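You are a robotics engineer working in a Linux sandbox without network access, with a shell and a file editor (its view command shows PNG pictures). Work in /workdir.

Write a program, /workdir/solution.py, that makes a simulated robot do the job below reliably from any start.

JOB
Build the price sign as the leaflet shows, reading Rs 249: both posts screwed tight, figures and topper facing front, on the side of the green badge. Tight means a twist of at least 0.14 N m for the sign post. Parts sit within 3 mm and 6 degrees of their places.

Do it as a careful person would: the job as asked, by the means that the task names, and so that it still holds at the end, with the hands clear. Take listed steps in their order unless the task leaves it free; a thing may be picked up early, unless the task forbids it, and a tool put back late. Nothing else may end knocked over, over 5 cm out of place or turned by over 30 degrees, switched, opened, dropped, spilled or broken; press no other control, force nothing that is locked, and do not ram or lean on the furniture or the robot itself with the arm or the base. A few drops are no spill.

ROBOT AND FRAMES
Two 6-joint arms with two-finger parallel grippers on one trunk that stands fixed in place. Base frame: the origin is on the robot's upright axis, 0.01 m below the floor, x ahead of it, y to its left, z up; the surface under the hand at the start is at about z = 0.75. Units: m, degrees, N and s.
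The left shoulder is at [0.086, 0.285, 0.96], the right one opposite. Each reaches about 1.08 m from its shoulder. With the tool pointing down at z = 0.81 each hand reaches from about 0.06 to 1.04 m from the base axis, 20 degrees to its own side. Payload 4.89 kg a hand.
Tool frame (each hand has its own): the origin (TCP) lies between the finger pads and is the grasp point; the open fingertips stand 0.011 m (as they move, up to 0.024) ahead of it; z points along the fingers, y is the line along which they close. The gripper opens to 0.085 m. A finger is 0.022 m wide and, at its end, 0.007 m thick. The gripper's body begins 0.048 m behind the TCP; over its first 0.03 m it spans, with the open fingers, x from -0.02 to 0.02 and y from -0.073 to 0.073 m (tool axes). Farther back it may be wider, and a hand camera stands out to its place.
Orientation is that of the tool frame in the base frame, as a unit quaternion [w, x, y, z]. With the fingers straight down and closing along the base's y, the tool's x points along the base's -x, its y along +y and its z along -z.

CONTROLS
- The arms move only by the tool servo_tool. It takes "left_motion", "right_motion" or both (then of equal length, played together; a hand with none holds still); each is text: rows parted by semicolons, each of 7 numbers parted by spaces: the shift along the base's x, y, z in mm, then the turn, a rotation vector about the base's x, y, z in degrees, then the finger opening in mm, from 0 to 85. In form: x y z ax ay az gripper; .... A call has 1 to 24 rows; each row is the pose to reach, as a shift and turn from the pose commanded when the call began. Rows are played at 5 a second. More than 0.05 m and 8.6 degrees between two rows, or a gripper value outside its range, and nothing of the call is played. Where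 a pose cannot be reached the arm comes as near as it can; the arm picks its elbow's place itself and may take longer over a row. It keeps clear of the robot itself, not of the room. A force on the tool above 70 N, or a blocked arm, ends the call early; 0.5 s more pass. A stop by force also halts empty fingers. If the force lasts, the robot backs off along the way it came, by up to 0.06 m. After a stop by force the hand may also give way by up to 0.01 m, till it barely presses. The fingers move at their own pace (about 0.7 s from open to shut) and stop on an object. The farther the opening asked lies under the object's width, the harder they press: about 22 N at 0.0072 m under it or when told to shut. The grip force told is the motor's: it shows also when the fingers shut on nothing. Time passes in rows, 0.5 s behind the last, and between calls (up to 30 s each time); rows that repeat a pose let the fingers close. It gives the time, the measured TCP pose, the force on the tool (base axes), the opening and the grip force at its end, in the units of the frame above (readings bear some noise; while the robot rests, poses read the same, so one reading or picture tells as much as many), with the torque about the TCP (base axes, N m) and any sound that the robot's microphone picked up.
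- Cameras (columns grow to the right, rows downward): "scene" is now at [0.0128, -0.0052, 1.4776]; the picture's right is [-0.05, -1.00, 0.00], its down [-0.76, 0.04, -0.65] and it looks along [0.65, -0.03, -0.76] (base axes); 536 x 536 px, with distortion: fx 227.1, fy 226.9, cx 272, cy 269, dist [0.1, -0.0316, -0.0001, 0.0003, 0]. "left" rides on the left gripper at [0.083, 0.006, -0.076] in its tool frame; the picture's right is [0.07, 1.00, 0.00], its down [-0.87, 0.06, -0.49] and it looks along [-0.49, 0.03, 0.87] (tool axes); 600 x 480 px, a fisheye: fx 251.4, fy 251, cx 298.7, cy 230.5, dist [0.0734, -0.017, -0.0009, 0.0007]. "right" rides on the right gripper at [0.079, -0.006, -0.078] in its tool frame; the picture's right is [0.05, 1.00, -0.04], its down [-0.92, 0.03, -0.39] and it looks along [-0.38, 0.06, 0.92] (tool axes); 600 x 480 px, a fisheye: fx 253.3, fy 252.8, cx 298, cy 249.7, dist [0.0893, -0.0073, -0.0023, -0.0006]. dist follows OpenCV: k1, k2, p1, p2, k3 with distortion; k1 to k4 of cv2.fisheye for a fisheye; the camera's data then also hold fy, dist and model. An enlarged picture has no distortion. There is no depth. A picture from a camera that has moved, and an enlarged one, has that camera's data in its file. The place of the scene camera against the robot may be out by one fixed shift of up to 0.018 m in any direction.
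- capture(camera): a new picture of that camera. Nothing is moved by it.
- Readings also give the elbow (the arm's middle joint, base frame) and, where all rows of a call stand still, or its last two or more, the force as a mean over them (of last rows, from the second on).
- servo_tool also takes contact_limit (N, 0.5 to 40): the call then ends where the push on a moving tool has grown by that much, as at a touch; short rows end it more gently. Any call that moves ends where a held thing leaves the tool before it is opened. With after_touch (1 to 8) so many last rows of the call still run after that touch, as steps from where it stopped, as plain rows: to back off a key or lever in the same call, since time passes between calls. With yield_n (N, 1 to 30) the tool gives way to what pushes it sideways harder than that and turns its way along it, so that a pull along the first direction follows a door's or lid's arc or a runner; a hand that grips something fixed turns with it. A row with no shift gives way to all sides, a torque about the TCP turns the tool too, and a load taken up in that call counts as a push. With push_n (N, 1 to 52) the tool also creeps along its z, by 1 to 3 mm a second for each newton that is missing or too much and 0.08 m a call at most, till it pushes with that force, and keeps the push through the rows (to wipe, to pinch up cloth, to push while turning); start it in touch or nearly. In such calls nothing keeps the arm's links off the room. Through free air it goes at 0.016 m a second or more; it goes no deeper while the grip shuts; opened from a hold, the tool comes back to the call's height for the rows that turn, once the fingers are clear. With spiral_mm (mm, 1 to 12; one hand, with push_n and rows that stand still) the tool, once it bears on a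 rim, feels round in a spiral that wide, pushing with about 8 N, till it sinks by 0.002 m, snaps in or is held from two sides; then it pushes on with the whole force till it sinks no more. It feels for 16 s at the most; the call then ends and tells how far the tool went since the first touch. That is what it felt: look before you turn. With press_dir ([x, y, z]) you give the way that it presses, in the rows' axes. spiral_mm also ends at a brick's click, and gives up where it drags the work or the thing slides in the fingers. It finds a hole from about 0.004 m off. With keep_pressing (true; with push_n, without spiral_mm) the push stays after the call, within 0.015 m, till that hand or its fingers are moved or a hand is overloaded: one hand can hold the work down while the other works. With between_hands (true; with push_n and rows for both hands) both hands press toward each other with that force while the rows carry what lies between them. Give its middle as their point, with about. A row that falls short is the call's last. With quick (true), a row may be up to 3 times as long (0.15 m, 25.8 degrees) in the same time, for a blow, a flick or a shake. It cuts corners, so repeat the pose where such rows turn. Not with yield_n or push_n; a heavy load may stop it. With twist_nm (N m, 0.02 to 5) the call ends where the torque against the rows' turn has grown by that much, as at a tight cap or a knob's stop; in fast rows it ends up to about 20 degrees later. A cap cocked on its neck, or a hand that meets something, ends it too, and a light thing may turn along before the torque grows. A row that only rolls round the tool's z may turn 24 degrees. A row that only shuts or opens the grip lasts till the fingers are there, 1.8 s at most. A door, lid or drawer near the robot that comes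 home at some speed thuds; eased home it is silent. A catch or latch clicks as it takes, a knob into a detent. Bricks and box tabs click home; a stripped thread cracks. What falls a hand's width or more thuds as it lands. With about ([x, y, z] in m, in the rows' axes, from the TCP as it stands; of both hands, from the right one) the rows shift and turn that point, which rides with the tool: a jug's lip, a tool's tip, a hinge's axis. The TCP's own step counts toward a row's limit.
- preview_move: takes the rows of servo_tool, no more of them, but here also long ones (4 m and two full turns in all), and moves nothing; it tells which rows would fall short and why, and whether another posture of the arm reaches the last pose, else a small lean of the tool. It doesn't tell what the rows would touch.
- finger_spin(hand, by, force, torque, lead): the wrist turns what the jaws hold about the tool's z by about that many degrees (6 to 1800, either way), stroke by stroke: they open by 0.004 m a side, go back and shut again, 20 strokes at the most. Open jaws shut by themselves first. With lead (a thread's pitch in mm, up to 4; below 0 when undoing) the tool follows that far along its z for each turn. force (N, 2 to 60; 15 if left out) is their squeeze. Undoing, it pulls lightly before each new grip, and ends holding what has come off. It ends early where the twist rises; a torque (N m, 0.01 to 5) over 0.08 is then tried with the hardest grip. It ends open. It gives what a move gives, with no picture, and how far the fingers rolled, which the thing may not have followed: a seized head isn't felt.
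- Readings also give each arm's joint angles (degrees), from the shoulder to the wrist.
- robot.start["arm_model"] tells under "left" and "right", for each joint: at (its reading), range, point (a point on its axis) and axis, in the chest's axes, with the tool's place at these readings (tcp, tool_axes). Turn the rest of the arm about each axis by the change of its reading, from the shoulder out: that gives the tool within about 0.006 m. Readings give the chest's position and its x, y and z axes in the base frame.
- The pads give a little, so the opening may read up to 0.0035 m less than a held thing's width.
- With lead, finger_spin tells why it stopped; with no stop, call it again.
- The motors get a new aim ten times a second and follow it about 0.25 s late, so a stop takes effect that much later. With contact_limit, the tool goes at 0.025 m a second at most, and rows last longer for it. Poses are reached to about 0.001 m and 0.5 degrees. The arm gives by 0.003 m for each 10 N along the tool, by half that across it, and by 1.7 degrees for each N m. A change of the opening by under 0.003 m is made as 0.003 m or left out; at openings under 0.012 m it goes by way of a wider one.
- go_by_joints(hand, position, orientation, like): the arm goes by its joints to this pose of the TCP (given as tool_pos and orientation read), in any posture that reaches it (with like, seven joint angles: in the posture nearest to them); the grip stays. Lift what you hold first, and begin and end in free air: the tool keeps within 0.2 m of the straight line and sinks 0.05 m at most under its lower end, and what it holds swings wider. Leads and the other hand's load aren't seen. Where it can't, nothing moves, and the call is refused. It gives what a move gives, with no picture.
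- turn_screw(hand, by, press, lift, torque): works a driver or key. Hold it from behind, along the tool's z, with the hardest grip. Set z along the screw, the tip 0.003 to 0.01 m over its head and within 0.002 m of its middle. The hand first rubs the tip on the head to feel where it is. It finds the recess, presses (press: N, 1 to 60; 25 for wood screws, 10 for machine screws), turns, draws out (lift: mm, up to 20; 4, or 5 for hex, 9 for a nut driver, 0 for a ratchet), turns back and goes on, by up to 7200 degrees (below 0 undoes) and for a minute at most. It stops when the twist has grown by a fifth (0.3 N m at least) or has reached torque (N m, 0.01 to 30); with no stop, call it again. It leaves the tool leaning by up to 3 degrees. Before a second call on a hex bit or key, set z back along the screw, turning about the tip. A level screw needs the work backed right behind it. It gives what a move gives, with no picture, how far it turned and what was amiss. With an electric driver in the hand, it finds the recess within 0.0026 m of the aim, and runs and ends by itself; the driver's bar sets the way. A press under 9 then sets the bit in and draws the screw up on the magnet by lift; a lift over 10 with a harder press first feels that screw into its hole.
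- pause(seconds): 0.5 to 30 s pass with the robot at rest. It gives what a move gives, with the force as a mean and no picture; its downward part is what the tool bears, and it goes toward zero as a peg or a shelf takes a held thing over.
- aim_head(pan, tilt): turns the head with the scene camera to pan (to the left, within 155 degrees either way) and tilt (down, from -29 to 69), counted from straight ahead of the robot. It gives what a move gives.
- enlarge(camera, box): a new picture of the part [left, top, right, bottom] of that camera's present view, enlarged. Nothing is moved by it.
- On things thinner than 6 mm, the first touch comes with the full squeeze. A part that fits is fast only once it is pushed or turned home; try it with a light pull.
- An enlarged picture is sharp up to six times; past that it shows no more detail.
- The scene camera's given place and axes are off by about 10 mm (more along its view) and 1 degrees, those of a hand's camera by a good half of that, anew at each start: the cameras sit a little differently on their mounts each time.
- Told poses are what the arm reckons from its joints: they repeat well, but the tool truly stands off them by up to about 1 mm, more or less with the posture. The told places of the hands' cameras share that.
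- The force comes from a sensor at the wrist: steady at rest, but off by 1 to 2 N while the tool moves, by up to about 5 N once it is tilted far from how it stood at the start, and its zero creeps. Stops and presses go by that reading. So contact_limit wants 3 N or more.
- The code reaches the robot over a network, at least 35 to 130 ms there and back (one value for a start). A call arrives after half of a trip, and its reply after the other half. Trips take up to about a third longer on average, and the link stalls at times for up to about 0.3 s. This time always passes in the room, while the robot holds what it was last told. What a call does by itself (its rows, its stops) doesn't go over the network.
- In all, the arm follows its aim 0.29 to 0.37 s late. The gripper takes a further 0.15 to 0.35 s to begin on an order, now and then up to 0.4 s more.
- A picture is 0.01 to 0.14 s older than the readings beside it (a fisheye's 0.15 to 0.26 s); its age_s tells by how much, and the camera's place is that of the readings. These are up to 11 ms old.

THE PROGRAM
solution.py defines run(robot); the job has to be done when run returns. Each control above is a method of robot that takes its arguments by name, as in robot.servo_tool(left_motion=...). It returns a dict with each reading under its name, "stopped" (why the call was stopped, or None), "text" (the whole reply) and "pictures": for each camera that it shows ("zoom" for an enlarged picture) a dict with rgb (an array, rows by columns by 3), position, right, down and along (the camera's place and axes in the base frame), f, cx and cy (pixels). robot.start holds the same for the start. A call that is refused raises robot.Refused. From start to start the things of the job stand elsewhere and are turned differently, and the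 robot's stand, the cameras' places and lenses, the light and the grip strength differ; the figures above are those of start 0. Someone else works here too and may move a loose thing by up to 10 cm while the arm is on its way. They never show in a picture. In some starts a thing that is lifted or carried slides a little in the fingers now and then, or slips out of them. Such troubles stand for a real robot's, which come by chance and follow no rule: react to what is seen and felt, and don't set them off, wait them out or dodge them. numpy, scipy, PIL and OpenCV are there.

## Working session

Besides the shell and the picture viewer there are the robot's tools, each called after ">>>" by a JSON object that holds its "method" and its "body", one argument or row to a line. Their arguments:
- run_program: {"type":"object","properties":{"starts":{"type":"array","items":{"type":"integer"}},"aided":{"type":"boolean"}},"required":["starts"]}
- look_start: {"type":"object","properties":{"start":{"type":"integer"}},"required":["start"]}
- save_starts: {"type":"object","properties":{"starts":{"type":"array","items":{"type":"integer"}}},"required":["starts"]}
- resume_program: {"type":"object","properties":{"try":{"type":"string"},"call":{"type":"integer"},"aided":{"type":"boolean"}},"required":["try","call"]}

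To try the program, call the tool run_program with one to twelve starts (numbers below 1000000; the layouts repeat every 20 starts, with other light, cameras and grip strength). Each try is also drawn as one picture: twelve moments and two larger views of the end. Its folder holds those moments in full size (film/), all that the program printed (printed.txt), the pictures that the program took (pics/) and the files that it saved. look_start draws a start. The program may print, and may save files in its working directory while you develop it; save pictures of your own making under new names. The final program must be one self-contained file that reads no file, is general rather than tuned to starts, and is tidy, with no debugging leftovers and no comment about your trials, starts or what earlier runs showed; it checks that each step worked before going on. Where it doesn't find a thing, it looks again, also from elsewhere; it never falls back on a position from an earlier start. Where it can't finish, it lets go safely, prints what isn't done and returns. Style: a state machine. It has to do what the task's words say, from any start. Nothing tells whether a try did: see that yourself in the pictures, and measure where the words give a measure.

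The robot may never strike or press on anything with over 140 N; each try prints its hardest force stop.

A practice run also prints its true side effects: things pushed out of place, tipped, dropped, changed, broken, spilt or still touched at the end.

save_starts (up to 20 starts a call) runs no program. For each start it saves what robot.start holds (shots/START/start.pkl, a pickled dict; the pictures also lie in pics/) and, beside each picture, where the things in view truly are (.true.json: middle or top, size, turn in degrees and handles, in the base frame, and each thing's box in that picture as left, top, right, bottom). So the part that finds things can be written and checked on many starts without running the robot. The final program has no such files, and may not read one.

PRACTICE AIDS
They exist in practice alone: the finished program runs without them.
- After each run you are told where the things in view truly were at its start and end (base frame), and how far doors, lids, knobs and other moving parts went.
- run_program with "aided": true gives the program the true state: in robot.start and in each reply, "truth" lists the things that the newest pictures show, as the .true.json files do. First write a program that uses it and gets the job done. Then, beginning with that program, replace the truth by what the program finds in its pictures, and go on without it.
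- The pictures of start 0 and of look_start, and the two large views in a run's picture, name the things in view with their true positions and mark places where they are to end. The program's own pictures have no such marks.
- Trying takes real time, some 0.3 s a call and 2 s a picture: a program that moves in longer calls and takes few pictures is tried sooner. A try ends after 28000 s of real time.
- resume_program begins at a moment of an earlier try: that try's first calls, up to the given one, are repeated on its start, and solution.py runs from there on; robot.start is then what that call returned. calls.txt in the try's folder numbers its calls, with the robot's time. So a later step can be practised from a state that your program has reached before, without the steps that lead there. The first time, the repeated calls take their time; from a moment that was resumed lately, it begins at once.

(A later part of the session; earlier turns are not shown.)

```bash
cd /workdir && cat src/37_scene.py src/40_arm.py
```

```text
class Scene:
    """What is known to be where. fixtures are points on the board and its holders."""

    PIECES = {"topper": 1, "tile": 8, "frame": 1, "post": 2}
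    ON_THE_LEVEL = (2.5, 2.5, 0.5, 0.3, 0.3, 5.0)
    ANYHOW = (2.5, 2.5, 2.5, 4.0, 4.0, 4.0)
    CONFIRMED = 0.55

    def __init__(self, scale, foot_pose):
        self.scale = scale
        self.shapes = kit_shapes(scale)
        self.foot = Thing("foot", self.shapes["foot"], foot_pose)
        self.sign = [self.foot]
        self.loose, self.bystanders, self.surveyed = [], [], []
        self.fixtures = np.zeros((0, 3))
        self.random = np.random.default_rng(0)

    def but(self, *left_out):
        return [thing for thing in self.sign + self.loose + self.bystanders if thing not in left_out]

    def missing(self, kind):
        return self.PIECES[kind] - sum(thing.kind == kind for thing in self.but())

    def knows_round(self, point):
        return any(np.abs(point - centre)[:2].max() < 130 for centre in self.surveyed)

    def room_for(self, body, *ignored):
        """How far a thing stays from the table and from all that is known, up to 30 mm."""
        points = apply(body.pose, body.shape.skin(4.0))
        return min(points[:, 2].min() + BOARD_THICKNESS + 2.5, body.least_clearance(self.fixtures),
                   *(thing.least_clearance(points) for thing in self.but(body, *ignored)))

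    def update(self, views, centre, fallen):
        """Drops what has gone from the patch round the centre, and adds what is new there.

        With fallen, things are also looked for as a fall may have left them.
        """
        self.surveyed.append(centre)
        for thing in list(self.loose):
            if sum(view.shows(thing.corners, self.but(thing)).mean() > 0.7 for view in views) > 1:
                spread = self.ON_THE_LEVEL if lean(thing.pose) < 2 else self.ANYHOW
                if settle(thing, views, spread, self.but(thing), restarts=4).support < self.CONFIRMED:
                    self.loose.remove(thing)
        plates = ("topper", "tile", "frame")
        for kind in plates:
            while fallen and self.missing(kind) and self.add_by_colour(views, centre, kind):
                pass
        ground = Ground(views[:3], centre, 190, self.but())
        for kind in plates:
            self.add_by_outline(ground, kind, [np.eye(4)], self.ON_THE_LEVEL)
        elsewhere = np.abs(self.fixtures - centre)[:, :2].max(1) > 130
        self.fixtures = np.vstack([self.fixtures[elsewhere], ground.holders(), ground.board()])
        post, levels = self.shapes["post"], (0, -BOARD_THICKNESS, FOOT_TOP) if fallen else (0,)
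        for level in self.scale * np.array(levels):
            self.add_by_outline(ground, "post", [shift(level * Z), lying_post(post, level)], self.ON_THE_LEVEL)
        if fallen:
            propped = [lying_post(post, level, angle) for level in levels[:2] for angle in (-16, -8, 8, 16, 24)]
            self.add_by_outline(ground, "post", propped, self.ANYHOW)
        for thing in self.unread():
            self.read(thing, views)

    def add_by_outline(self, ground, kind, restings, spread):
        """Adds the things of a kind that rest in one of the given ways."""
        shape, missing = self.shapes[kind], self.missing(kind)
        guesses = [guess for resting in restings if missing for guess in ground.likely_poses(shape, resting, missing + 3)]
        for score, pose in sorted(guesses, key=lambda guess: -guess[0]):
            thing = Thing(kind, shape, pose)
            if self.missing(kind) and score > (0.29 if kind == "post" else 0.38) and not self.is_taken(thing):
                twins = [thing, thing.turned_over(Z)] if kind == "frame" else [thing]
                ground.leave_out(self.add_best(twins, ground.views, spread))

    def add_by_colour(self, views, centre, kind):
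        """Adds one plate of a kind, in whatever pose. False if there is none."""
        silhouettes = Silhouettes(views, self.shapes[kind], self.but())
        low, high = centre[:2] - 220, np.minimum(centre[:2] + 220, (np.inf, BOARD_BACK + 90))
        for lump in silhouettes.lumps((*low, 2 - BOARD_THICKNESS), (*high, 190)):
            thing = Thing(kind, self.shapes[kind], silhouettes.likely_pose(lump, self.random))
            axes = (0 * X, X, Y, Z)[:{"tile": 1, "topper": 2, "frame": 4}[kind]]
            twins = [twin.turned_over(axis) for twin in (thing.levelled(), thing) for axis in axes]
            if self.add_best(twins, views, self.ANYHOW):
                return True
        return False

    def add_best(self, twins, views, spread):
        """Adds the twin that fits the views best, if it fits well. Returns a list of what was added."""
        thing = max((settle(twin, views, spread, self.but()) for twin in twins), key=lambda twin: twin.support)
        if 0.25 < thing.support < 0.7:
            settle(thing, views, spread, self.but(), restarts=12)
        added = [thing] if thing.support > self.CONFIRMED and not self.is_taken(thing) else []
        self.loose += added
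        return added

    def is_taken(self, thing):
        """Whether something else is known to be in the thing's place."""
        points = apply(thing.pose, thing.shape.skin(3.0))
        points = points[thing.clearance(points) < 1]
        return (any(np.mean(other.clearance(points) < -1) > 0.03 for other in self.but(thing))
                or thing.bottom < -BOARD_THICKNESS - 6
                or thing.kind == "post" and np.sum(thing.clearance(self.fixtures) < 0) > 25)

    def unread(self):
        return [thing for thing in self.loose if thing.kind in ("tile", "topper") and not thing.label]

    def read(self, thing, views):
        """Notes what a tile or the topper says, and on which side."""
        twins = [thing.turned_over(axis) for axis in (0 * Z, Z, Y, X)[:4 if thing.kind == "tile" else 2]]
        readings = [(*read_front(twin, views, self.but(thing)), twin) for twin in twins]
        _, label, twin = max(readings, key=lambda reading: reading[0] + 0.1 * reading[2].stands)
        if label:
            thing.pose, thing.label = twin.pose, label
        elif label == "":
            thing.pose = twin.turned_over(Z).pose
            thing.label = "offer" if thing.kind == "topper" else thing.label

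    def move_sign(self, foot_pose):
        move = foot_pose @ inverse(self.foot.pose)
        for thing in self.sign:
            thing.pose = move @ thing.pose


# ----------------------------------------------------------------------------
# The arms. Poses are given in the job frame: its origin lies under the foot's
# middle, x runs along the price, y away from the badge and z up.
# ----------------------------------------------------------------------------

class Setback(Exception):
    """A step did not work out."""


def from_above(at, side, tilt=0.0):
    """The tool pointing down with its camera at the bearing side; tilt leans it over to that side."""
    return shift(at) @ turn(side * Z) @ turn(tilt * Y) @ pose_from(0 * Z, -Z, X)


class Arm:
    ROW_MM, ROW_DEGREES, ROLL_DEGREES, MOST_ROWS = 45.0, 8.3, 23.0, 24
    TOUCH_N, PRESS_N = 4.5, 9.0

    def __init__(self, robot, name, readings):
        self.robot, self.name, self.readings = robot, name, readings
        self.side = -1 if name == "left" else 1
        self.outward = 90 - 90 * self.side
        self.load, self.in_hand = None, np.eye(4)
        self.job = np.eye(4)
        self.mount_error = np.eye(4)
        self.commanded = self.told
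        self.opening = 85.0
        self.lens = robot.capture(camera=name)["pictures"][name]
        self.told_mount = inverse(self.told) @ camera_pose(self.lens)
        model = robot.start["arm_model"][name]
        points, axes = 1000 * np.array(model["point"]), np.array(model["axis"])
        self.shoulder = points[0] + 1000 * np.array(robot.start["chest position"])
        self.sideways = (points[5] - points[0]) @ axes[1]
        links = [np.linalg.norm(np.cross(points[b] - points[a], axes[1])) for a, b in ((1, 3), (3, 4))]
        self.most_stretch = sum(links) - 8
        self.wrist_link = abs((points[6] - points[5]) @ axes[5])
        self.hand_length = abs((1000 * np.array(model["tcp"]) - points[5]) @ axes[6])
        self.roll_limit = model["range"][6][1] - 5

    # Readings.

    def follow_load(self):
        """Moves the held thing along with the hand, as long as it is between the fingers."""
        if self.load:
            self.load.pose = self.pose @ self.in_hand
            if self.width < 1.5:
                kind, self.load = self.load.kind, None
                raise Setback(f"the {kind} slipped out of the fingers")

    def hold(self, thing):
        """Notes that the thing, as it is now, rides with the hand."""
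        self.load, self.in_hand = thing, inverse(self.pose) @ thing.pose

    @property
    def told(self):
        w, *xyz = self.readings[self.name + "_orientation"]
        pose = shift(1000 * np.array(self.readings[self.name + "_tool_pos"]))
        pose[:3, :3] = Rotation.from_quat([*xyz, w]).as_matrix()
        return pose

    @property
    def pose(self):
        return inverse(self.job) @ self.told

    @property
    def aim(self):
        return inverse(self.job) @ self.commanded

    @property
    def mount(self):
        return self.told_mount @ self.mount_error

    @property
    def width(self):
        return 1000 * self.readings[self.name + "_width"]

    @property
    def twist(self):
        return self.readings[self.name + "_ft_torque"][2]

    @property
    def gripper(self):
        return self.gripper_at(self.pose, self.width)

    def gripper_at(self, pose, opening):
        return Thing("gripper", gripper_shape(round(opening), tuple(place(self.mount))), pose)

    # Kinematics.

    def wrist(self, pose):
        """The arm's stretch, the wrist's sideways bend, and the tool's pose with the last joint at zero."""
        told = self.job @ pose
        pointing = told[:3, 2]
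        span = place(told) - self.hand_length * pointing - self.shoulder
        plane = np.arctan2(span[1], span[0]) - np.arcsin(np.clip(self.sideways / np.hypot(*span[:2]), -1, 1))
        normal = np.array([-np.sin(plane), np.cos(plane), 0])
        outward = unit(np.cross(pointing, normal))
        stretch = np.linalg.norm(span - self.wrist_link * outward - self.sideways * normal)
        bend = np.degrees(np.arcsin(abs(pointing @ normal)))
        return stretch, bend, inverse(self.job) @ pose_from(place(told), pointing, -outward)

    def roll_of(self, pose):
        return heading(inverse(self.wrist(pose)[2]) @ pose)

    def rolled(self, pose, roll):
        return self.wrist(pose)[2] @ turn(roll * Z)

    def overreach(self, pose):
        """By how much the pose is too far for the arm; infinite if its joints forbid the pose."""
        stretch, bend, _ = self.wrist(pose)
        allowed = stretch > 170 and bend < 65 and abs(self.roll_of(pose)) < self.roll_limit
        return max(0.0, stretch - self.most_stretch) if allowed else np.inf

    def reaches(self, *poses):
        return not any(self.overreach(pose) for pose in poses)

    def within_reach(self, pose):
        """The pose, leant back towards the shoulder by as little as brings it into reach."""
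        axis = unit(np.cross(pose[:3, 2], place(pose) - apply(inverse(self.job), self.shoulder)))
        for _ in range(60):
            if self.wrist(pose)[0] <= self.most_stretch:
                break
            pose = nudged(pose, np.r_[0 * Z, 0.5 * axis])
        return pose

    def line(self, start, goal, step):
        """Rows along a straight line, turning the way that the last joint allows."""
        rolls = self.roll_of(start), self.roll_of(goal)
        needed = max(distance(place(start), place(goal)) / step, angle_between(start, goal) / self.ROW_DEGREES)
        while needed < 200:
            rows, count = [], int(needed + 0.999)
            for share in np.linspace(0, 1, count + 1)[1:]:
                between = (1 - share) * start + share * goal
                between[:3, 2] = unit(between[:3, 2])
                rows.append(self.within_reach(self.rolled(between, np.interp(share, (0, 1), rolls))))
            widest = max(map(angle_between, [start] + rows, rows), default=0.0)
            if widest <= self.ROW_DEGREES:
                return rows
            needed = max(count + 1, count * widest / self.ROW_DEGREES)
        raise Setback(f"the {self.name} arm has no smooth way to its goal")

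    def path(self, goals, step):
        stops = [self.aim, *map(self.within_reach, goals)]
        return [row for start, goal in zip(stops, stops[1:]) for row in self.line(start, goal, step)]

    # Moves.

    def play(self, rows, **options):
        """Plays poses as rows. Returns why the robot stopped early, or None."""
        for first in range(0, len(rows), self.MOST_ROWS):
            poses = [self.job @ row for row in rows[first:first + self.MOST_ROWS]]
            numbers = [(*(place(pose) - place(self.commanded)), *rotation_between(self.commanded, pose),
                        self.opening) for pose in poses]
            text = "; ".join(" ".join(f"{value:.3f}" for value in row) for row in numbers)
            self.readings.update(self.robot.servo_tool(**{self.name + "_motion": text}, **options))
            self.commanded, stopped = poses[-1], self.readings["stopped"]
            if stopped or "push_n" in options or not self.is_at(self.aim, 2.5, 1.5):
                self.commanded = self.told
            self.follow_load()
            if stopped:
                return stopped
        return None

    def is_at(self, goal, mm, degrees):
        return distance(place(self.pose), place(goal)) < mm and angle_between(self.pose, goal) < degrees

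    def move(self, *goals, step=ROW_MM, roughly=False):
        """Moves through free air from pose to pose."""
        stopped = self.play(self.path(goals, step))
        if stopped or not (roughly or self.is_at(self.within_reach(goals[-1]), 5, 3)):
            raise Setback(f"the {self.name} hand did not get there ({stopped or 'out of reach'})")

    def feel(self, *goals, step=5.0):
        """Moves gently from pose to pose; True if it was stopped by a touch before the end."""
        touched = self.play(self.path(goals, step), contact_limit=self.TOUCH_N)
        return bool(touched) and not self.is_at(self.within_reach(goals[-1]), 2.5, 3)

    def press(self, direction, **options):
        """Pushes firmly for three seconds, and follows as far as the push takes the tool."""
        self.play([self.aim] * 15, push_n=self.PRESS_N, press_dir=(self.job[:3, :3] @ direction).tolist(), **options)

    def roll(self, degrees, step=ROLL_DEGREES, lead=0.0, **options):
        """Turns clockwise about the tool's axis, advancing by lead a turn. Returns why it stopped, or None."""
        calls = int(np.ceil(abs(degrees) / 165))
        for _ in range(calls):
            count = int(np.ceil(abs(degrees) / calls / step))
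            angles = degrees / calls * np.arange(1, count + 1) / count
            stopped = self.play([self.aim @ turn(angle * Z) @ shift(lead * angle / 360 * Z) for angle in angles],
                                **options)
            if stopped:
                return stopped
        return None

    def grip(self, opening):
        self.opening = float(np.clip(opening, 0, 85))
        self.play([self.aim])

    def let_go(self, back):
        """Opens just enough, draws back along the fingers, and then opens wide."""
        self.load = None
        self.grip(self.opening or self.width + 12)
        self.move(self.aim @ shift(-back * Z), step=15, roughly=True)
        self.grip(85)

    def rest(self):
        self.readings.update(self.robot.pause(seconds=0.5))
        self.follow_load()

    def look(self, points, blockers=()):
        """An enlarged picture of the points; the arm has to be at rest."""
        box = zoom_box(self.lens, self.pose @ self.mount, points)
        picture = self.robot.enlarge(camera=self.name, box=box)["pictures"]["zoom"]
        pose = inverse(self.job) @ camera_pose(picture) @ self.mount_error
        return View(picture, pose, [self.gripper, *blockers])

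    def viewpoint(self, eye, side, tilt=0.0):
        """A tool pose in reach that brings the camera to the eye, or as near as may be."""
        pose = from_above(eye, side, tilt) @ shift(-place(self.mount))
        homeward = unit((apply(inverse(self.job), self.shoulder) - eye) * (1, 1, 0))
        for _ in range(30):
            pose = self.rolled(pose, np.clip(self.roll_of(pose), 2 - self.roll_limit, self.roll_limit - 2))
            if self.reaches(pose):
                break
            pose = shift((10 if self.wrist(pose)[0] > self.most_stretch / 2 else -10) * homeward) @ pose
        return pose
```

```bash
cd /workdir && cat src/45_plan.py src/47_hands.py
```

```text
# ----------------------------------------------------------------------------
# The leaflet's steps, and the ways to take hold of the parts.
# ----------------------------------------------------------------------------

# A part's place over the foot's middle, the kinds that carry it, and how far it goes in.
Step = namedtuple("Step", "name kind label x z carriers depth")
FRAME_SEAT = FOOT_TOP + POST_SHOULDER
STEPS = [
    *(Step(f"{side} post", "post", None, x, FOOT_TOP, ("foot",), STUD_TOP - FOOT_TOP)
      for side, x in (("right", STUD_X), ("left", -STUD_X))),
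    Step("frame", "frame", None, 0, FRAME_SEAT, ("foot", "post"), POST_TOP - POST_SHOULDER),
    *(Step(f"tile {label}", "tile", label, (slot - 1.5) * SLOT_PITCH, FRAME_SEAT + SLOT_FLOOR, ("frame",),
           FRAME_TOP - SLOT_FLOOR) for slot, label in enumerate(("Rs", "2", "4", "9"))),
    Step("topper", "topper", "offer", 0, FRAME_SEAT + FRAME_TOP - HOLE_DEPTH, ("frame",), HOLE_DEPTH),
]

# The tool's pose in the part's frame, the width held, the opening before, how much worse than the best
# the hold is, whether it is square and roomy enough for taking over, and whether the part can be put in with it.
Grasp = namedtuple("Grasp", "pose width opening cost plain final")
PITCHES = (0, -20, 20, -40, 40)


def top_grasps(kind, shape, scale):
    """Holds from the part's top, as it is put in."""
    width, middle, depths, offsets, tilts = {
        "post": (16, 0, (41, 30, 22), (0,), (0,)),
        "frame": (12.2, 0.3, (32, 22, 13), (0, -SLOT_PITCH, SLOT_PITCH), (0, -15, 15)),
        "tile": (5, 0, (20,), (0, -7, 7), (0,)),
        "topper": (8, 0, (32, 20), (0, -25, 25), (0, -15, 15)),
    }[kind]
    sides = range(0, 360, 15 if kind == "post" else 180)
    for depth, offset, tilt, side, play in itertools.product(depths, offsets, tilts, sides, (16, 9)):
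        tips = (scale * offset, middle, shape.high[2] - scale * depth)
        cost = (depths[0] - depth) / 10 + abs(offset) / 15 + abs(tilt) / 8 + (16 - play) / 5
        pose = from_above(tips, side, tilt) @ shift(-fingertip(width) * Z)
        yield Grasp(pose, scale * width, width + play, cost, (tilt, play) == (0, 16), True)


def post_grasps(scale):
    """Holds on a post from its side, by its base or its shaft."""
    spots = ((10, 25.8, 0), (16, 25.8, 1.5), (3, 25.8, 2), (37, 16, 2), (60, 16, 3))
    for (z, width, cost), sink, spin, camera_side, pitch, play in itertools.product(
            spots, (7, 3.5), range(0, 360, 15), (-1, 1), PITCHES, (14, 8)):
        pose = turn(spin * Z) @ pose_from(scale * z * Z, Y, camera_side * Z) @ turn(pitch * Y)
        yield Grasp(pose @ shift((sink - fingertip(width)) * Z), scale * width, scale * width + play,
                    cost + (7 - sink) / 2 + (1 + camera_side) / 2 + abs(pitch) / 20 + (14 - play) / 5,
                    (sink, spin % 90, pitch, play) == (7, 0, 0, 14), False)


def plate_grasps(shape):
    """Holds on a plate, or on one of its legs, by two opposite sides and coming in over a third."""
    axes = np.eye(3)
    for body, (closing, entering, along) in itertools.product([shape.plate, *shape.hulls[len(shape.boxes):]],
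                                                              itertools.permutations(range(3))):
        width, deep, long = np.ptp(body, axis=1)[[closing, entering, along]]
        if width > 70:
            continue
        depths = {min(20, deep + 5), min(16, deep - 1.2), min(11, deep - 1.2)}
        offsets = 0.205 * long * np.arange(-2, 3) if long > 25 else (0,)
        for way, camera_side, offset, depth, pitch, play in itertools.product(
                (-1, 1), (-1, 1), offsets, depths, PITCHES, (14, 8)):
            inward, corner = way * axes[entering], FINGER_WIDTH / 2 * abs(np.sin(np.radians(pitch)))
            tips = body.mean(1) + offset * axes[along] + (depth - corner - deep / 2) * inward
            pose = pose_from(tips, inward, camera_side * axes[along]) @ turn(pitch * Y) @ shift(-fingertip(width) * Z)
            cost = distance(tips, shape.plate.mean(1)) / 30 + 1 - depth / max(depths) + abs(pitch) / 15
            yield Grasp(pose, width, width + play, cost + (14 - play) / 5,
                        (depth, pitch, play) == (max(depths), 0, 14), False)


@functools.lru_cache
def all_grasps(kind, scene):
    others = post_grasps(scene.scale) if kind == "post" else plate_grasps(scene.shapes[kind])
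    return [*top_grasps(kind, scene.shapes[kind], scene.scale), *others]


def standoff(part, pose, height=46.0):
    """The tool's pose drawn back along the fingers, till it is well above the loose parts."""
    return pose @ shift((max(part.top, TOPPER_TOP) + height - pose[2, 3]) / pose[2, 2] * Z)


def room_to_take(arm, scene, part, grasp):
    """How far the hand stays from other things on its way to the hold; nothing if it meets the part."""
    pose = part.pose @ grasp.pose
    if arm.gripper_at(pose, grasp.opening).least_clearance(apply(part.pose, part.shape.skin(4.0))) < -2:
        return 0.0
    room, start = np.inf, standoff(part, pose)
    for share, opening in ((0, grasp.opening), (1, 85), *((share, grasp.opening) for share in (0.2, 0.45, 0.7))):
        if room > 0.5:
            gripper = arm.gripper_at(arm.within_reach(pose + share * (start - pose)), opening)
            room = min(room, scene.room_for(gripper, part))
    return room


def fit_together(giver, given, taker, taken):
    """Whether both hands have room on a part at once, at an angle at which they can meet."""
    if not -0.4 < given.pose[:3, 2] @ taken.pose[:3, 2] < 0.7:
        return False
    in_the_way = apply(given.pose, giver.gripper_at(given.pose, given.width + 12).shape.skin(4.0))
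    return taker.gripper_at(taken.pose, taken.opening + 6).least_clearance(in_the_way, 4.0) > 3


def way_out(arm, scene):
    """Poses that lift the held part: straight up, or out from under what hangs over it."""
    def tightness(way):
        rows = arm.path([*way, shift(140 * Z) @ way[-1]], 20)
        bodies = [body for row in rows for body in (arm.load.twin_at(row @ arm.in_hand), arm.gripper_at(row, arm.width))]
        return sum(max(0.0, 4 - scene.room_for(body)) for body in bodies) + len(rows) / 2

    straight = [shift(19 * Z) @ arm.aim]
    if tightness(straight) < 8:
        return straight
    return min([straight] + [[shift(rise * Z) @ arm.aim, shift(apply(turn(side * Z), (reach, 0, rise))) @ arm.aim]
                             for rise, reach, side in itertools.product((19, 3), (25, 55, 95), range(0, 360, 45))],
               key=tightness)


class Hands:
    """Both arms over the scene: how they get about, and how they look at it."""

    TABLE_Z = 750.0
    LOOSE_TOP = FOOT_TOP + TOPPER_TOP
    LEAFLET_Y = 190.0
    MOST_SLIDE = 25.0

    def __init__(self, robot):
        readings = dict(robot.start)
        self.robot = robot
        self.arms = [Arm(robot, name, readings) for name in ("left", "right")]
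        self.scene = Scene(1.0, np.eye(4))

    def other(self, arm):
        return self.arms[arm is self.arms[0]]

    def nearest_first(self, point):
        return sorted(self.arms, key=lambda arm: -arm.side * point[0])

    # Getting about.

    def travel(self, arm, goal, roughly=False):
        """Up, across above everything on the way, and down to the goal."""
        if arm.is_at(goal, 3, 2):
            return
        ends = (arm.aim, goal)
        way = [arm.aim, *arm.path([goal], 20)]
        top, hang = self.LOOSE_TOP, 35.0
        if self.scene.foot.clearance([place(pose) * (1, 1, 0) for pose in way]).min() < (200 if arm.load else 135):
            top, hang = max(top, *(thing.top for thing in self.scene.sign)), 75.0
        if arm.load:
            hang = self.MOST_SLIDE + max(pose[2, 3] - arm.load.twin_at(pose @ arm.in_hand).bottom for pose in way)
        arm.move(*(shift(max(0.0, top + hang + 22 - end[2, 3]) * Z) @ end for end in ends), goal, roughly=roughly)

    def go_to_view(self, arm, eye, side, tilt=0.0):
        pose = arm.viewpoint(np.minimum(eye, (np.inf, self.LEAFLET_Y, np.inf)), side, tilt)
        while self.scene.room_for(arm.gripper_at(pose, 85)) < 15:
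            pose = shift(10 * Z) @ pose
        self.travel(arm, pose, roughly=True)

    def park(self, arm):
        self.go_to_view(arm, np.array([330.0 * arm.side, -260, 330]), -90)

    def watch(self, arm, point):
        """Puts the arm's camera before the point, to look at it from the robot's side."""
        side = -90 + 22 * arm.side
        self.go_to_view(arm, point + apply(turn(side * Z), (265, 0, 135)), side, 50)

    # Looking.

    def view_from(self, arm, eye, side, tilt, points):
        self.go_to_view(arm, np.array(eye, float), side, tilt)
        arm.rest()
        return arm.look(points, [self.other(arm).gripper])

    def views_of(self, arm, points):
        """The points as this hand and as the other hand see them."""
        arm.rest()
        return [one.look(block_round(points, 20), [self.other(one).gripper]) for one in (arm, self.other(arm))]

    def head_view(self, x, y):
        lens = self.robot.capture(camera="scene")["pictures"]["scene"]
        box = zoom_box(lens, camera_pose(lens), block((x, y, self.TABLE_Z), (220, 250, 0)))
        picture = self.robot.enlarge(camera="scene", box=box)["pictures"]["zoom"]
        return View(picture, camera_pose(picture))

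    def overviews(self):
        """Views of the table in the base frame: from the head, again with the hands aside, then from each hand."""
        yield self.head_view(700, 0)
        for arm in self.arms:
            arm.job = np.eye(4)
            arm.move(shift(max(0.0, self.TABLE_Z + 300 - arm.aim[2, 3]) * Z) @ arm.aim,
                     from_above((450, -400 * arm.side, self.TABLE_Z + 300), 180), roughly=True)
        for spot in ((700, 0), (450, 0), (650, 300), (650, -300)):
            yield self.head_view(*spot)
        for arm in self.arms:
            aside, spot = arm.aim, np.array([680, -100 * arm.side, self.TABLE_Z])
            arm.move(from_above(spot + 300 * Z, 180), roughly=True)
            arm.rest()
            view = arm.look(block(spot, (220, 220, 0)))
            arm.move(aside, roughly=True)
            yield view

    def calibrate(self, arm):
        """Ties the arm and its camera to the foot. Returns the kit's scale."""
        s, facing, views, corners = arm.side, self.scene.foot.pose, [], []
        self.park(self.other(arm))
        for *eye, side, tilt in ((150 * s, -30, 210, arm.outward, 25), (50 * s, -10, 210, arm.outward, 0),
                                 (100 * s, -50, 220, -90, 0), (0, -170, 170, -90, 35), (0, -60, 330, -90, 0),
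                                 (0, 30, 220, -90, 0), (-100 * s, -50, 220, -90, 0),
                                 (-50 * s, -10, 210, 180 - arm.outward, 0)):
            view = self.view_from(arm, eye, side, tilt, block(FOOT_TOP * Z, (112, 55, 0)))
            for foot, pixels in find_badge(view, FOOT_TOP):
                if angle_between(foot, facing) < 60:
                    views.append(view)
                    corners.append(pixels)
        if len(views) < 5:
            raise Setback(f"the {arm.name} camera does not see the badge")
        foot, mount_error, scale, support = calibrate(views, corners, arm.job @ facing)
        if support < 0.8:
            raise Setback(f"the {arm.name} camera's views of the foot do not agree")
        arm.job, arm.mount_error = foot @ inverse(facing), mount_error
        return scale

    def follow_sign(self, arm):
        """Looks at the badge from where the arm is. If the sign has moved, notes where to, and returns True."""
        foot, scale = self.scene.foot, self.scene.scale
        arm.rest()
        view = arm.look(block_round(foot.corners, 70), [self.other(arm).gripper])
        for pose, _ in find_badge(view, scale * BADGE_TOP):
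            seen = foot.twin_at(pose @ shift((1 - scale) * BADGE.mean(0)))
            if (angle_between(seen.pose, foot.pose) < 90
                    and settle(seen, [view], (2.5, 2.5, 0, 0, 0, 3), self.scene.but(foot), restarts=6).support > 0.55
                    and np.abs(seen.corners - foot.corners).max() > 4):
                self.scene.move_sign(seen.pose)
                return True
        return False

    def find_leaflet(self):
        arm = self.arms[-1]
        self.park(self.other(arm))
        behind = block((0, BOARD_BACK + 80, 0), (400, 90, 0))
        self.scene.bystanders = find_leaflet(self.view_from(arm, (0, 20, 380), -90, 0, behind))

    def survey(self, spot, fallen=False, closely=False):
        """Looks down at the work surface round the spot from three sides; closely, also aslant from four."""
        centre = np.array([*spot[:2], 30.0])
        arm, patch = self.nearest_first(centre)[0], block(centre, (145, 145, 0))
        over_the_sign = self.scene.foot.clearance([centre])[0] < 100
        height = max(255, over_the_sign * (150 + max(thing.top for thing in self.scene.sign)))
        stands = [(90 - 75 * arm.side, 90, height, 0), (-90, 90, height, 0), (90 + 75 * arm.side, 90, height, 0)]
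        stands += [(90 + swing * arm.side, 190, height - 50, 20) for swing in (45, 140, 220, 315) if closely]
        self.park(self.other(arm))
        views = [self.view_from(arm, centre + apply(turn(side * Z), (away, 0, up)), side, tilt, patch)
                 for side, away, up, tilt in stands]
        self.scene.update(views, centre, fallen)

    def read(self, thing):
        """Looks at the printed side of a tile or topper that stands on an edge, until it can be read."""
        arm = self.nearest_first(thing.middle)[0]
        for swing in (0, 30, -30, 180, 0):
            if thing.label or abs(thing.pose[2, 1]) > 0.4:
                return
            self.park(self.other(arm))
            side = bearing(-thing.pose[:3, 1]) + swing
            unread = [other for other in self.scene.unread() if distance(other.middle, thing.middle) < 130]
            eye = thing.middle + apply(turn(side * Z), (105, 0, 167))
            view = self.view_from(arm, eye, side, 0, np.vstack([other.corners for other in unread]))
            for other in unread:
                self.scene.read(other, [view])

    def show_load(self, arm):
        """Turns the held part's front, unless it faces the palm, towards the other hand's camera."""
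        spot = place(self.scene.foot.pose) + (0, -170, 220)
        front = -arm.in_hand[:3, 1]
        outward = inverse(pose_from(0 * Z, front if front[2] > -0.3 else -front, X + Y + Z))
        poses = [(pose_from(spot, apply(turn(side * Z) @ turn(dip * Y), X), Z) @ turn(spin * Z) @ outward, side)
                 for side in (90 + 70 * arm.side, 90 + 100 * arm.side)
                 for dip, spin in itertools.product((0, 20, 40), range(0, 360, 30))]
        poses = [(pose, side) for pose, side in poses if arm.reaches(pose)]
        if not poses:
            raise Setback(f"the {arm.name} hand cannot show what it holds")
        pose, side = min(poses, key=lambda shown: lean(shown[0]) + angle_between(arm.aim, shown[0]) / 50)
        self.travel(arm, pose)
        self.go_to_view(self.other(arm), spot + apply(turn(side * Z), (270, 0, 0)), side, 50)
```

```bash
cd /workdir && cat src/50_job.py
```

```text
# ----------------------------------------------------------------------------
# The job, as a state machine. Each state's method returns the next state.
# ----------------------------------------------------------------------------

class State(enum.Enum):
    FIND_FOOT = "find_foot"
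    CALIBRATE = "calibrate"
    FIND_PART = "find_part"
    PICK = "pick"
    READ = "read"
    HAND_OVER = "hand_over"
    ALIGN = "align"
    INSERT = "insert"
    CHECK = "check"
    SCREW = "screw"
    RECOVER = "recover"
    TRACK_PART = "track_part"
    PUT_BACK = "put_back"
    FINISH = "finish"
    END = "end"


class Job:
    """Goes through the leaflet's steps, each from FIND_PART to CHECK. A setback leads to RECOVER."""

    HOLDERS = [(225, 10), (-225, 10)]
    STATIONS = list(itertools.product((-450, -225, 0, 225, 450), (140, 10, -170, -340)))
    MOST_SETBACKS = 8
    ROUND_THE_POST = 36.0
    TIGHT_NM, TWIST_NOISE_NM = 0.14, 0.025

    def __init__(self, robot):
        self.robot = robot
        self.hands = Hands(robot)
        self.calibrated = False
        self.steps = list(STEPS)
        self.setbacks = 0
        self.arm = self.hands.arms[0]
        self.part = self.grasp = self.taken_from = None
        self.lost_at = {}
        self.missed_grips = []
        self.tight = self.carried = False

    def run(self):
        state = State.FIND_FOOT
        while state is not State.END:
            try:
                state = getattr(self, state.value)()
            except (Setback, self.robot.Refused) as setback:
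                print(f"Setback in {state.value}: {setback}")
                self.setbacks += 1
                state = State.RECOVER if self.setbacks < self.MOST_SETBACKS + 4 else State.END
        print("Not done: " + ", ".join(step.name for step in self.steps) if self.steps else "The sign is built.")

    # The present step.

    @property
    def scene(self):
        return self.hands.scene

    @property
    def helper(self):
        return self.hands.other(self.arm)

    @property
    def step(self):
        return self.steps[0]

    @property
    def depth(self):
        return self.scene.scale * self.step.depth

    @property
    def carriers(self):
        return [thing for thing in self.scene.sign if thing.kind in self.step.carriers]

    @property
    def gives_up(self):
        return self.setbacks > self.MOST_SETBACKS

    def seat(self, height=0.0):
        """The present part's place, or a pose so much above it."""
        carrier = self.carriers[0]
        base = FRAME_SEAT if carrier.kind == "frame" else 0.0
        return carrier.pose @ shift(self.scene.scale * np.array([self.step.x, 0, self.step.z - base]) + height * Z)

    def height_over_seat(self):
        return (inverse(self.seat()) @ self.part.pose)[2, 3]

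    def tool_over_seat(self, height, arm=None, grasp=None):
        """The tool's pose with the part so high above its place. A post may be turned at will."""
        arm = arm or self.arm
        hold = grasp.pose if grasp else inverse(arm.in_hand)
        spin = arm.outward - heading(self.seat() @ hold) if self.step.kind == "post" else 0.0
        return self.seat(height) @ turn(spin * Z) @ hold

    def can_insert(self, arm, grasp):
        return grasp.final and arm.reaches(*(self.tool_over_seat(height, arm, grasp) for height in (0, self.depth + 6)))

    def is_over_seat(self):
        *sideways, height = place(inverse(self.seat()) @ self.part.pose)
        return self.grasp.final and np.hypot(*sideways) < 15 and height > -5

    def is_in_seat(self):
        return self.is_over_seat() and self.height_over_seat() < self.depth - 4

    # The states.

    def find_foot(self):
        """Finds the badge and lays the job frame under the foot; after a setback, the other way round."""
        for view in self.hands.overviews():
            ways = [foot for foot, _ in find_badge(view, self.hands.TABLE_Z + 20)]
            if ways:
                foot = ways[self.setbacks % 2]
                self.scene.foot.pose = turn(180 * (foot[0, 1] < 0) * Z)
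                for arm in self.hands.arms:
                    arm.job = foot @ self.scene.foot.pose
                return State.CALIBRATE
        raise Setback("the badge is not in sight")

    def calibrate(self):
        """Ties both hand cameras to the foot, and takes stock on either side of it."""
        scale = np.mean([self.hands.calibrate(arm) for arm in self.hands.arms])
        left, right = self.hands.arms
        if distance(place(left.job), place(right.job)) > 5:
            raise Setback("the arms do not agree on where the foot is")
        self.hands.scene = Scene(scale, self.scene.foot.pose)
        self.calibrated, self.setbacks = True, 0
        self.hands.find_leaflet()
        for station in self.HOLDERS:
            self.hands.survey(station)
        return State.FIND_PART

    def find_part(self):
        """Chooses the step's part, looking further and further round if need be."""
        likely = self.lost_at.get(self.step.kind, self.HOLDERS[self.step.kind != "tile"])
        stations = sorted(self.STATIONS, key=lambda station: distance(station, likely))
        while not self.candidates():
            if not stations:
                self.setbacks += 3
                raise Setback(f"the {self.step.name} is nowhere to be seen")
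            self.hands.survey(stations.pop(0), fallen=True, closely=self.setbacks > 3)
        parts = self.candidates()
        if not self.choose_among(parts):
            self.hands.survey(parts[0].middle, fallen=True, closely=True)
            if not self.choose_among(self.candidates()):
                return self.put_off_step()
        if not self.scene.knows_round(self.part.middle):
            self.hands.survey(self.part.middle, fallen=True)
            return State.FIND_PART
        return State.PICK

    def pick(self):
        """Makes sure from close by that the part is still there, grips it and lifts it."""
        arm, part, grasp = self.arm, self.part, self.grasp
        self.hands.park(self.helper)
        self.hands.travel(arm, standoff(part, part.pose @ grasp.pose))
        arm.rest()
        view = arm.look(block_round(part.corners, 15))
        if settle(part, [view], (1.5, 1.5, 0.3, 0.2, 0.2, 2), self.scene.but(part), restarts=3).support < 0.5:
            raise Setback(f"the {self.step.name} is no longer where it was")
        goal = part.pose @ grasp.pose
        self.missed_grips.append(goal)
        arm.grip(grasp.opening)
        if arm.feel(standoff(part, goal, 38), goal):
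            raise Setback(f"the hand met something on its way to the {self.step.name}")
        self.taken_from = part.pose
        self.close_on(arm, grasp)
        self.scene.loose.remove(part)
        if arm.feel(*way_out(arm, self.scene)):
            arm.let_go(70)
            raise Setback(f"the {self.step.name} is stuck")
        self.missed_grips = []
        return self.carry_on()

    def read(self):
        """Looks at the print of a part that lay on its face."""
        self.hands.show_load(self.arm)
        self.read_part(self.measure_load())
        if not self.part.label:
            raise Setback(f"the {self.part.kind} in the hand cannot be read")
        self.hands.park(self.helper)
        return self.carry_on()

    def hand_over(self):
        """Passes the part to the other hand, on its way to a hold by its top."""
        giver, taker, part = self.arm, self.helper, self.part
        pose, grasp = self.plan_hand_over()
        self.hands.travel(giver, pose)
        self.hands.travel(taker, part.pose @ grasp.pose @ shift(-75 * Z))
        view = self.measure_load()[1]
        goal = shift(place(taker.pose @ taker.mount) - view.eye) @ part.pose @ grasp.pose
        if not taker.is_at(goal @ shift(-75 * Z), 15, 8):
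            raise Setback(f"the {self.step.name} has slid in the fingers")
        taker.grip(grasp.opening + 6)
        if taker.feel(goal @ shift(-60 * Z), goal):
            raise Setback("the hands met something as they closed in")
        self.close_on(taker, grasp)
        self.taken_from = shift(part.twin_at(self.taken_from).middle * (1, 1, 0))
        giver.let_go(70)
        self.hands.park(giver)
        return self.carry_on()

    def align(self):
        """Brings the part just over its place, by what both hands see."""
        arm, near = self.arm, self.depth + 6
        if not self.is_over_seat():
            self.hands.travel(arm, self.tool_over_seat(self.depth + 45), roughly=True)
        self.watch_seat()
        self.read_part(self.measure_load(self.carriers))
        if self.carry_on() is not State.ALIGN:
            raise Setback(f"the {self.part.kind} in the hand is not as it seemed")
        for _ in range(4):
            if self.is_in_seat() or arm.is_at(self.tool_over_seat(near), 3, 2):
                return State.INSERT
            height = self.height_over_seat()
            arm.feel(shift(max(0.0, near - height) * Z) @ arm.aim,
                     self.tool_over_seat(max(height, near + 3)), self.tool_over_seat(near))
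            self.measure_load(self.carriers)
        raise Setback(f"the {self.step.name} does not line up with its place")

    def insert(self):
        """Lowers the part and presses it home; if it catches on the rim, feels round for the way in."""
        arm, down = self.arm, -self.seat()[:3, 2]
        home = THREAD_LENGTH if self.part.kind == "post" else 0.0
        entry = min(self.depth + 2, self.height_over_seat())
        arm.feel(self.tool_over_seat(entry), self.tool_over_seat(home - 2.5), step=2)
        if self.height_over_seat() > home + 1.5:
            arm.press(down)
        if self.height_over_seat() > home + 1.5:
            self.measure_load(self.carriers)
        if home + 1.5 < self.height_over_seat() < self.depth + 2.5:
            arm.press(down, spiral_mm=2)
        if not self.is_in_seat():
            raise Setback(f"the {self.step.name} did not go in")
        self.scene.sign.append(self.part)
        arm.let_go(45)
        return State.CHECK

    def check(self):
        """Looks whether the part sits in its place. If it does not, it is taken anew."""
        part, self.carried = self.part, False
        self.hands.travel(self.arm, self.tool_over_seat(45, grasp=self.grasp), roughly=True)
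        self.watch_seat()
        part.pose = self.seat()
        views = self.hands.views_of(self.arm, np.vstack([part.corners, part.corners + self.depth * Z]))
        axes = self.seat(part.shape.middle[2])
        settle_slid(part, views, axes, self.scene.but(part))
        settle_together(part, axes, (1, 1, 3, 1, 2, 1), self.carriers, views, self.scene.but(part, *self.carriers))
        *sideways, proud = apply(inverse(axes), part.middle)
        unscrewed = part.kind == "post" and not self.tight
        if part.support < 0.45 or np.hypot(*sideways) > 3 or proud > 2.2 + unscrewed * THREAD_LENGTH or lean(part.pose) > 5:
            self.scene.sign.remove(part)
            self.scene.loose += [part] * (part.support > 0.5)
            raise Setback(f"the {self.step.name} does not sit in its place")
        if unscrewed:
            return State.SCREW
        self.steps.pop(0)
        self.part, self.tight, self.setbacks = None, False, 0
        return State.FIND_PART if self.steps else State.FINISH

    def screw(self):
        """Runs the post down its thread by the shaft, then tightens it by its wider base."""
        arm, height = self.arm, np.clip(self.height_over_seat(), 0, THREAD_LENGTH)
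        for _ in range(7):
            self.take_post(height + 41 * self.scene.scale, -160)
            stopped = arm.roll(320, lead=THREAD_PITCH, twist_nm=0.1)
            height = max(0.0, height - THREAD_PITCH * (arm.roll_of(arm.pose) + 160) / 360)
            arm.grip(self.ROUND_THE_POST)
            if stopped and self.tighten(height):
                self.tight = True
                arm.let_go(75)
                return State.CHECK
        raise Setback(f"the {self.step.name} does not get tight")

    def recover(self):
        """Frees the hands, and works out from where the step goes on."""
        if not self.calibrated:
            return State.END if self.gives_up else State.FIND_FOOT
        for arm in (self.helper, self.arm):
            arm.rest()
            if not arm.load and arm.opening < 85:
                arm.let_go(70)
        if self.arm.load:
            self.hands.park(self.helper)
            return State.PUT_BACK if self.gives_up else self.carry_on()
        if self.gives_up or not self.steps:
            return State.FINISH
        if self.part in self.scene.sign:
            return State.CHECK
        return State.TRACK_PART if self.part else State.FIND_PART

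    def track_part(self):
        """Looks closely where the part was last known to be. One that fell over its place may have gone home."""
        part = self.part
        if self.carried and self.is_over_seat():
            self.scene.sign.append(part)
            return State.CHECK
        self.part, self.tight, self.carried = None, False, False
        self.lost_at[part.kind] = part.middle[:2]
        self.hands.park(self.arm)
        self.hands.watch(self.helper, place(self.seat()))
        self.hands.follow_sign(self.helper)
        self.hands.survey(part.middle, fallen=True, closely=True)
        return State.FIND_PART

    def put_back(self):
        """Sets the part down where it came from: it is the wrong one, or the job cannot go on."""
        arm, goal = self.arm, self.taken_from @ inverse(self.arm.in_hand)
        self.hands.park(self.helper)
        self.hands.travel(arm, shift(50 * Z) @ goal, roughly=True)
        arm.feel(shift(-15 * Z) @ goal, step=3)
        self.scene.loose.append(self.part)
        self.part, self.carried, self.setbacks = None, False, self.setbacks + 1
        arm.let_go(70)
        return State.FINISH if self.gives_up else State.FIND_PART

    def finish(self):
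        """Takes both hands clear."""
        for arm in (self.helper, self.arm):
            self.hands.park(arm)
        return State.END

    # Choosing and taking.

    def candidates(self):
        """The loose parts that are the step's part, or else may be."""
        parts = [thing for thing in self.scene.loose if thing.kind == self.step.kind]
        for part in parts:
            if not any(other.label == self.step.label for other in parts):
                self.hands.read(part)
        return [part for part in parts if part.label == self.step.label] or [part for part in parts if not part.label]

    def choose_among(self, parts):
        """Picks out the part, the arm and the hold that keep best clear of other things. False if there is none."""
        best = -np.inf
        for cost, part, arm, grasp in sorted(self.options(parts), key=lambda option: option[0]):
            if 7 - cost <= best:
                break
            room = room_to_take(arm, self.scene, part, grasp)
            merit = min(room, 5) + min(room, 20) / 10 - cost
            if room > 0.5 and merit > best:
                passes = self.hand_overs_needed(part, arm, grasp)
                if merit - 3 * max(0, passes - 1) > best:
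                    best, self.arm, self.part, self.grasp = merit - 3 * max(0, passes - 1), arm, part, grasp
        return best > -np.inf

    def options(self, parts):
        """The holds from above that are in reach, each with its cost, its part and its arm."""
        for part in parts:
            beside_the_foot = self.scene.foot.clearance([part.middle * (1, 1, 0)])[0] > 1
            for grasp in all_grasps(part.kind, self.scene):
                pose = part.pose @ grasp.pose
                missed = sum(distance(place(pose), place(other)) < 15 and abs(pose[:3, 1] @ other[:3, 1]) > 0.9
                             for other in self.missed_grips)
                cost = grasp.cost + lean(pose) / 15 + 8 * (not grasp.final) + 10 * beside_the_foot + 3 * missed
                for further, arm in enumerate(self.hands.nearest_first(part.middle)):
                    if lean(pose) < 56 and arm.overreach(pose) < 18 and grasp.final == self.can_insert(arm, grasp):
                        camera_inward = grasp.final and grasp.pose[0, 0] * arm.side < 0
                        yield cost + 3 * further + 0.5 * camera_inward + arm.overreach(pose) / 4, part, arm, grasp

    def hand_overs_needed(self, part, arm, grasp):
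        """How often the part has to change hands before it can be put in; infinite if twice is not enough."""
        if self.can_insert(arm, grasp):
            return 0
        return next((1 if taken.final else 2 for taken in self.next_grasps(part, arm, grasp)), np.inf)

    def next_grasps(self, part, giver, given, directly=False):
        """The holds with which the other hand can take the part over: to put it in, or else to hand it back."""
        taker = self.hands.other(giver)
        grasps = sorted((grasp for grasp in all_grasps(part.kind, self.scene) if grasp.plain),
                        key=lambda grasp: grasp.cost + abs(grasp.pose[:3, 1] @ given.pose[:3, 1]))
        for taken in grasps:
            if self.can_insert(taker, taken) and fit_together(giver, given, taker, taken):
                yield taken
        for taken in () if directly else grasps:
            if (not taken.final and fit_together(giver, given, taker, taken)
                    and any(self.next_grasps(part, taker, taken, directly=True))):
                yield taken

    def plan_hand_over(self):
        """A pose in which the hand offers the part to the other hand, both leaning alike, and that hand's hold."""
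        giver, taker, part = self.arm, self.helper, self.part
        given = self.grasp._replace(pose=inverse(giver.in_hand))
        for grasp in self.next_grasps(part, giver, given):
            coming = (giver.in_hand @ grasp.pose)[:3, 2]
            offer = pose_from(0 * Z, -Z, -giver.side * X) @ inverse(pose_from(0 * Z, Z + coming, Z - coming))
            for height, ahead, swing in itertools.product((140, 200, 260), (170, 230, 110), (0, -20, 20, -40, 40)):
                pose = shift(place(self.scene.foot.pose) + (0, -ahead, height)) @ turn(swing * Z) @ offer
                offered = part.twin_at(pose @ giver.in_hand)
                hold = offered.pose @ grasp.pose
                bodies = (offered, giver.gripper_at(pose, 85), taker.gripper_at(hold, 85))
                if (giver.reaches(pose) and taker.reaches(hold, hold @ shift(-75 * Z))
                        and min(map(self.scene.room_for, bodies)) > 25):
                    return pose, grasp
        raise Setback("the hands cannot meet")

    def put_off_step(self):
        """The tiles may go in in any order, so one that is hemmed in waits till the others are out of its way."""
        step, self.part = self.steps.pop(0), None
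        self.steps.insert(sum(step.kind == other.kind == "tile" for other in self.steps), step)
        raise Setback(f"there is no room to grip the {step.name}")

    def close_on(self, arm, grasp):
        arm.grip(0)
        if not 0.55 * grasp.width < arm.width < grasp.width + 2:
            raise Setback(f"the fingers did not close on the {self.step.name}")
        self.arm, self.grasp, self.carried = arm, grasp, True
        self.part.pose = arm.pose @ inverse(grasp.pose)
        arm.hold(self.part)

    def carry_on(self):
        """The state that is due for the part in the hand."""
        if self.part.label != self.step.label:
            return State.PUT_BACK if self.part.label else State.READ
        return State.ALIGN if self.can_insert(self.arm, self.grasp) else State.HAND_OVER

    # Measuring.

    def watch_seat(self):
        self.hands.watch(self.helper, place(self.seat(self.depth)))
        if self.hands.follow_sign(self.helper):
            self.hands.park(self.helper)
            raise Setback("the sign has been moved")

    def measure_load(self, carriers=()):
        """Measures how the part sits in the fingers, and where its carriers are. Returns the views."""
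        arm, part = self.arm, self.part
        beyond = self.seat() if carriers else shift(self.hands.MOST_SLIDE * arm.pose[:3, 2]) @ part.pose
        views = self.hands.views_of(arm, np.vstack([part.corners, part.twin_at(beyond).corners]))
        part.pose, pads = arm.pose @ inverse(self.grasp.pose), arm.pose @ shift(12 * Z)
        settle_slid(part, views, pads, self.scene.but(part))
        support = settle_together(part, pads, (1.5, 0.7, 1.5, 0.4, 2.0, 0.5), carriers, views,
                                  self.scene.but(part, *carriers))
        if part.support < 0.5:
            raise Setback(f"the {self.step.name} cannot be made out in the fingers")
        arm.hold(part)
        if support < 0.35:
            raise Setback(f"the place for the {self.step.name} cannot be made out")
        return views

    def read_part(self, views):
        """Reads the held tile or topper, which may turn out to be the other way round, or another step's."""
        if self.step.label:
            before = self.part.pose
            self.scene.read(self.part, views)
            flip = inverse(before) @ self.part.pose
            self.grasp = self.grasp._replace(pose=inverse(flip) @ self.grasp.pose,
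                                             final=self.grasp.final and flip[2, 2] > 0)
            self.taken_from = self.taken_from @ flip
            self.arm.hold(self.part)
            self.steps.sort(key=lambda step: step.label != self.part.label)

    # Screwing.

    def take_post(self, tips_height, roll):
        """Grips the post on its stud, with the last joint at roll. Returns the twist read before the grip."""
        arm = self.arm
        arm.opening = self.ROUND_THE_POST
        arm.roll(roll - arm.roll_of(arm.aim))
        arm.feel(arm.rolled(self.seat(tips_height + fingertip(20)) @ from_above(0 * Z, 0), roll))
        free = arm.twist
        arm.grip(0)
        if arm.width < 10:
            raise Setback(f"the {self.step.name} is not on its stud")
        return free

    def tighten(self, height):
        """Turns on by small steps. True once the post has borne more than the twist that counts as tight."""
        arm, twists = self.arm, []
        free = self.take_post(height + self.scene.scale * POST_TOP - 71, -40)
        while len(twists) < 20 and sum(twist > self.TIGHT_NM + 2 * self.TWIST_NOISE_NM for twist in twists) < 2:
            arm.roll(4, step=2)
            twists.append(arm.twist - free)
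        arm.grip(self.ROUND_THE_POST)
        return max(twists) > self.TIGHT_NM + self.TWIST_NOISE_NM


def run(robot):
    Job(robot).run()
```

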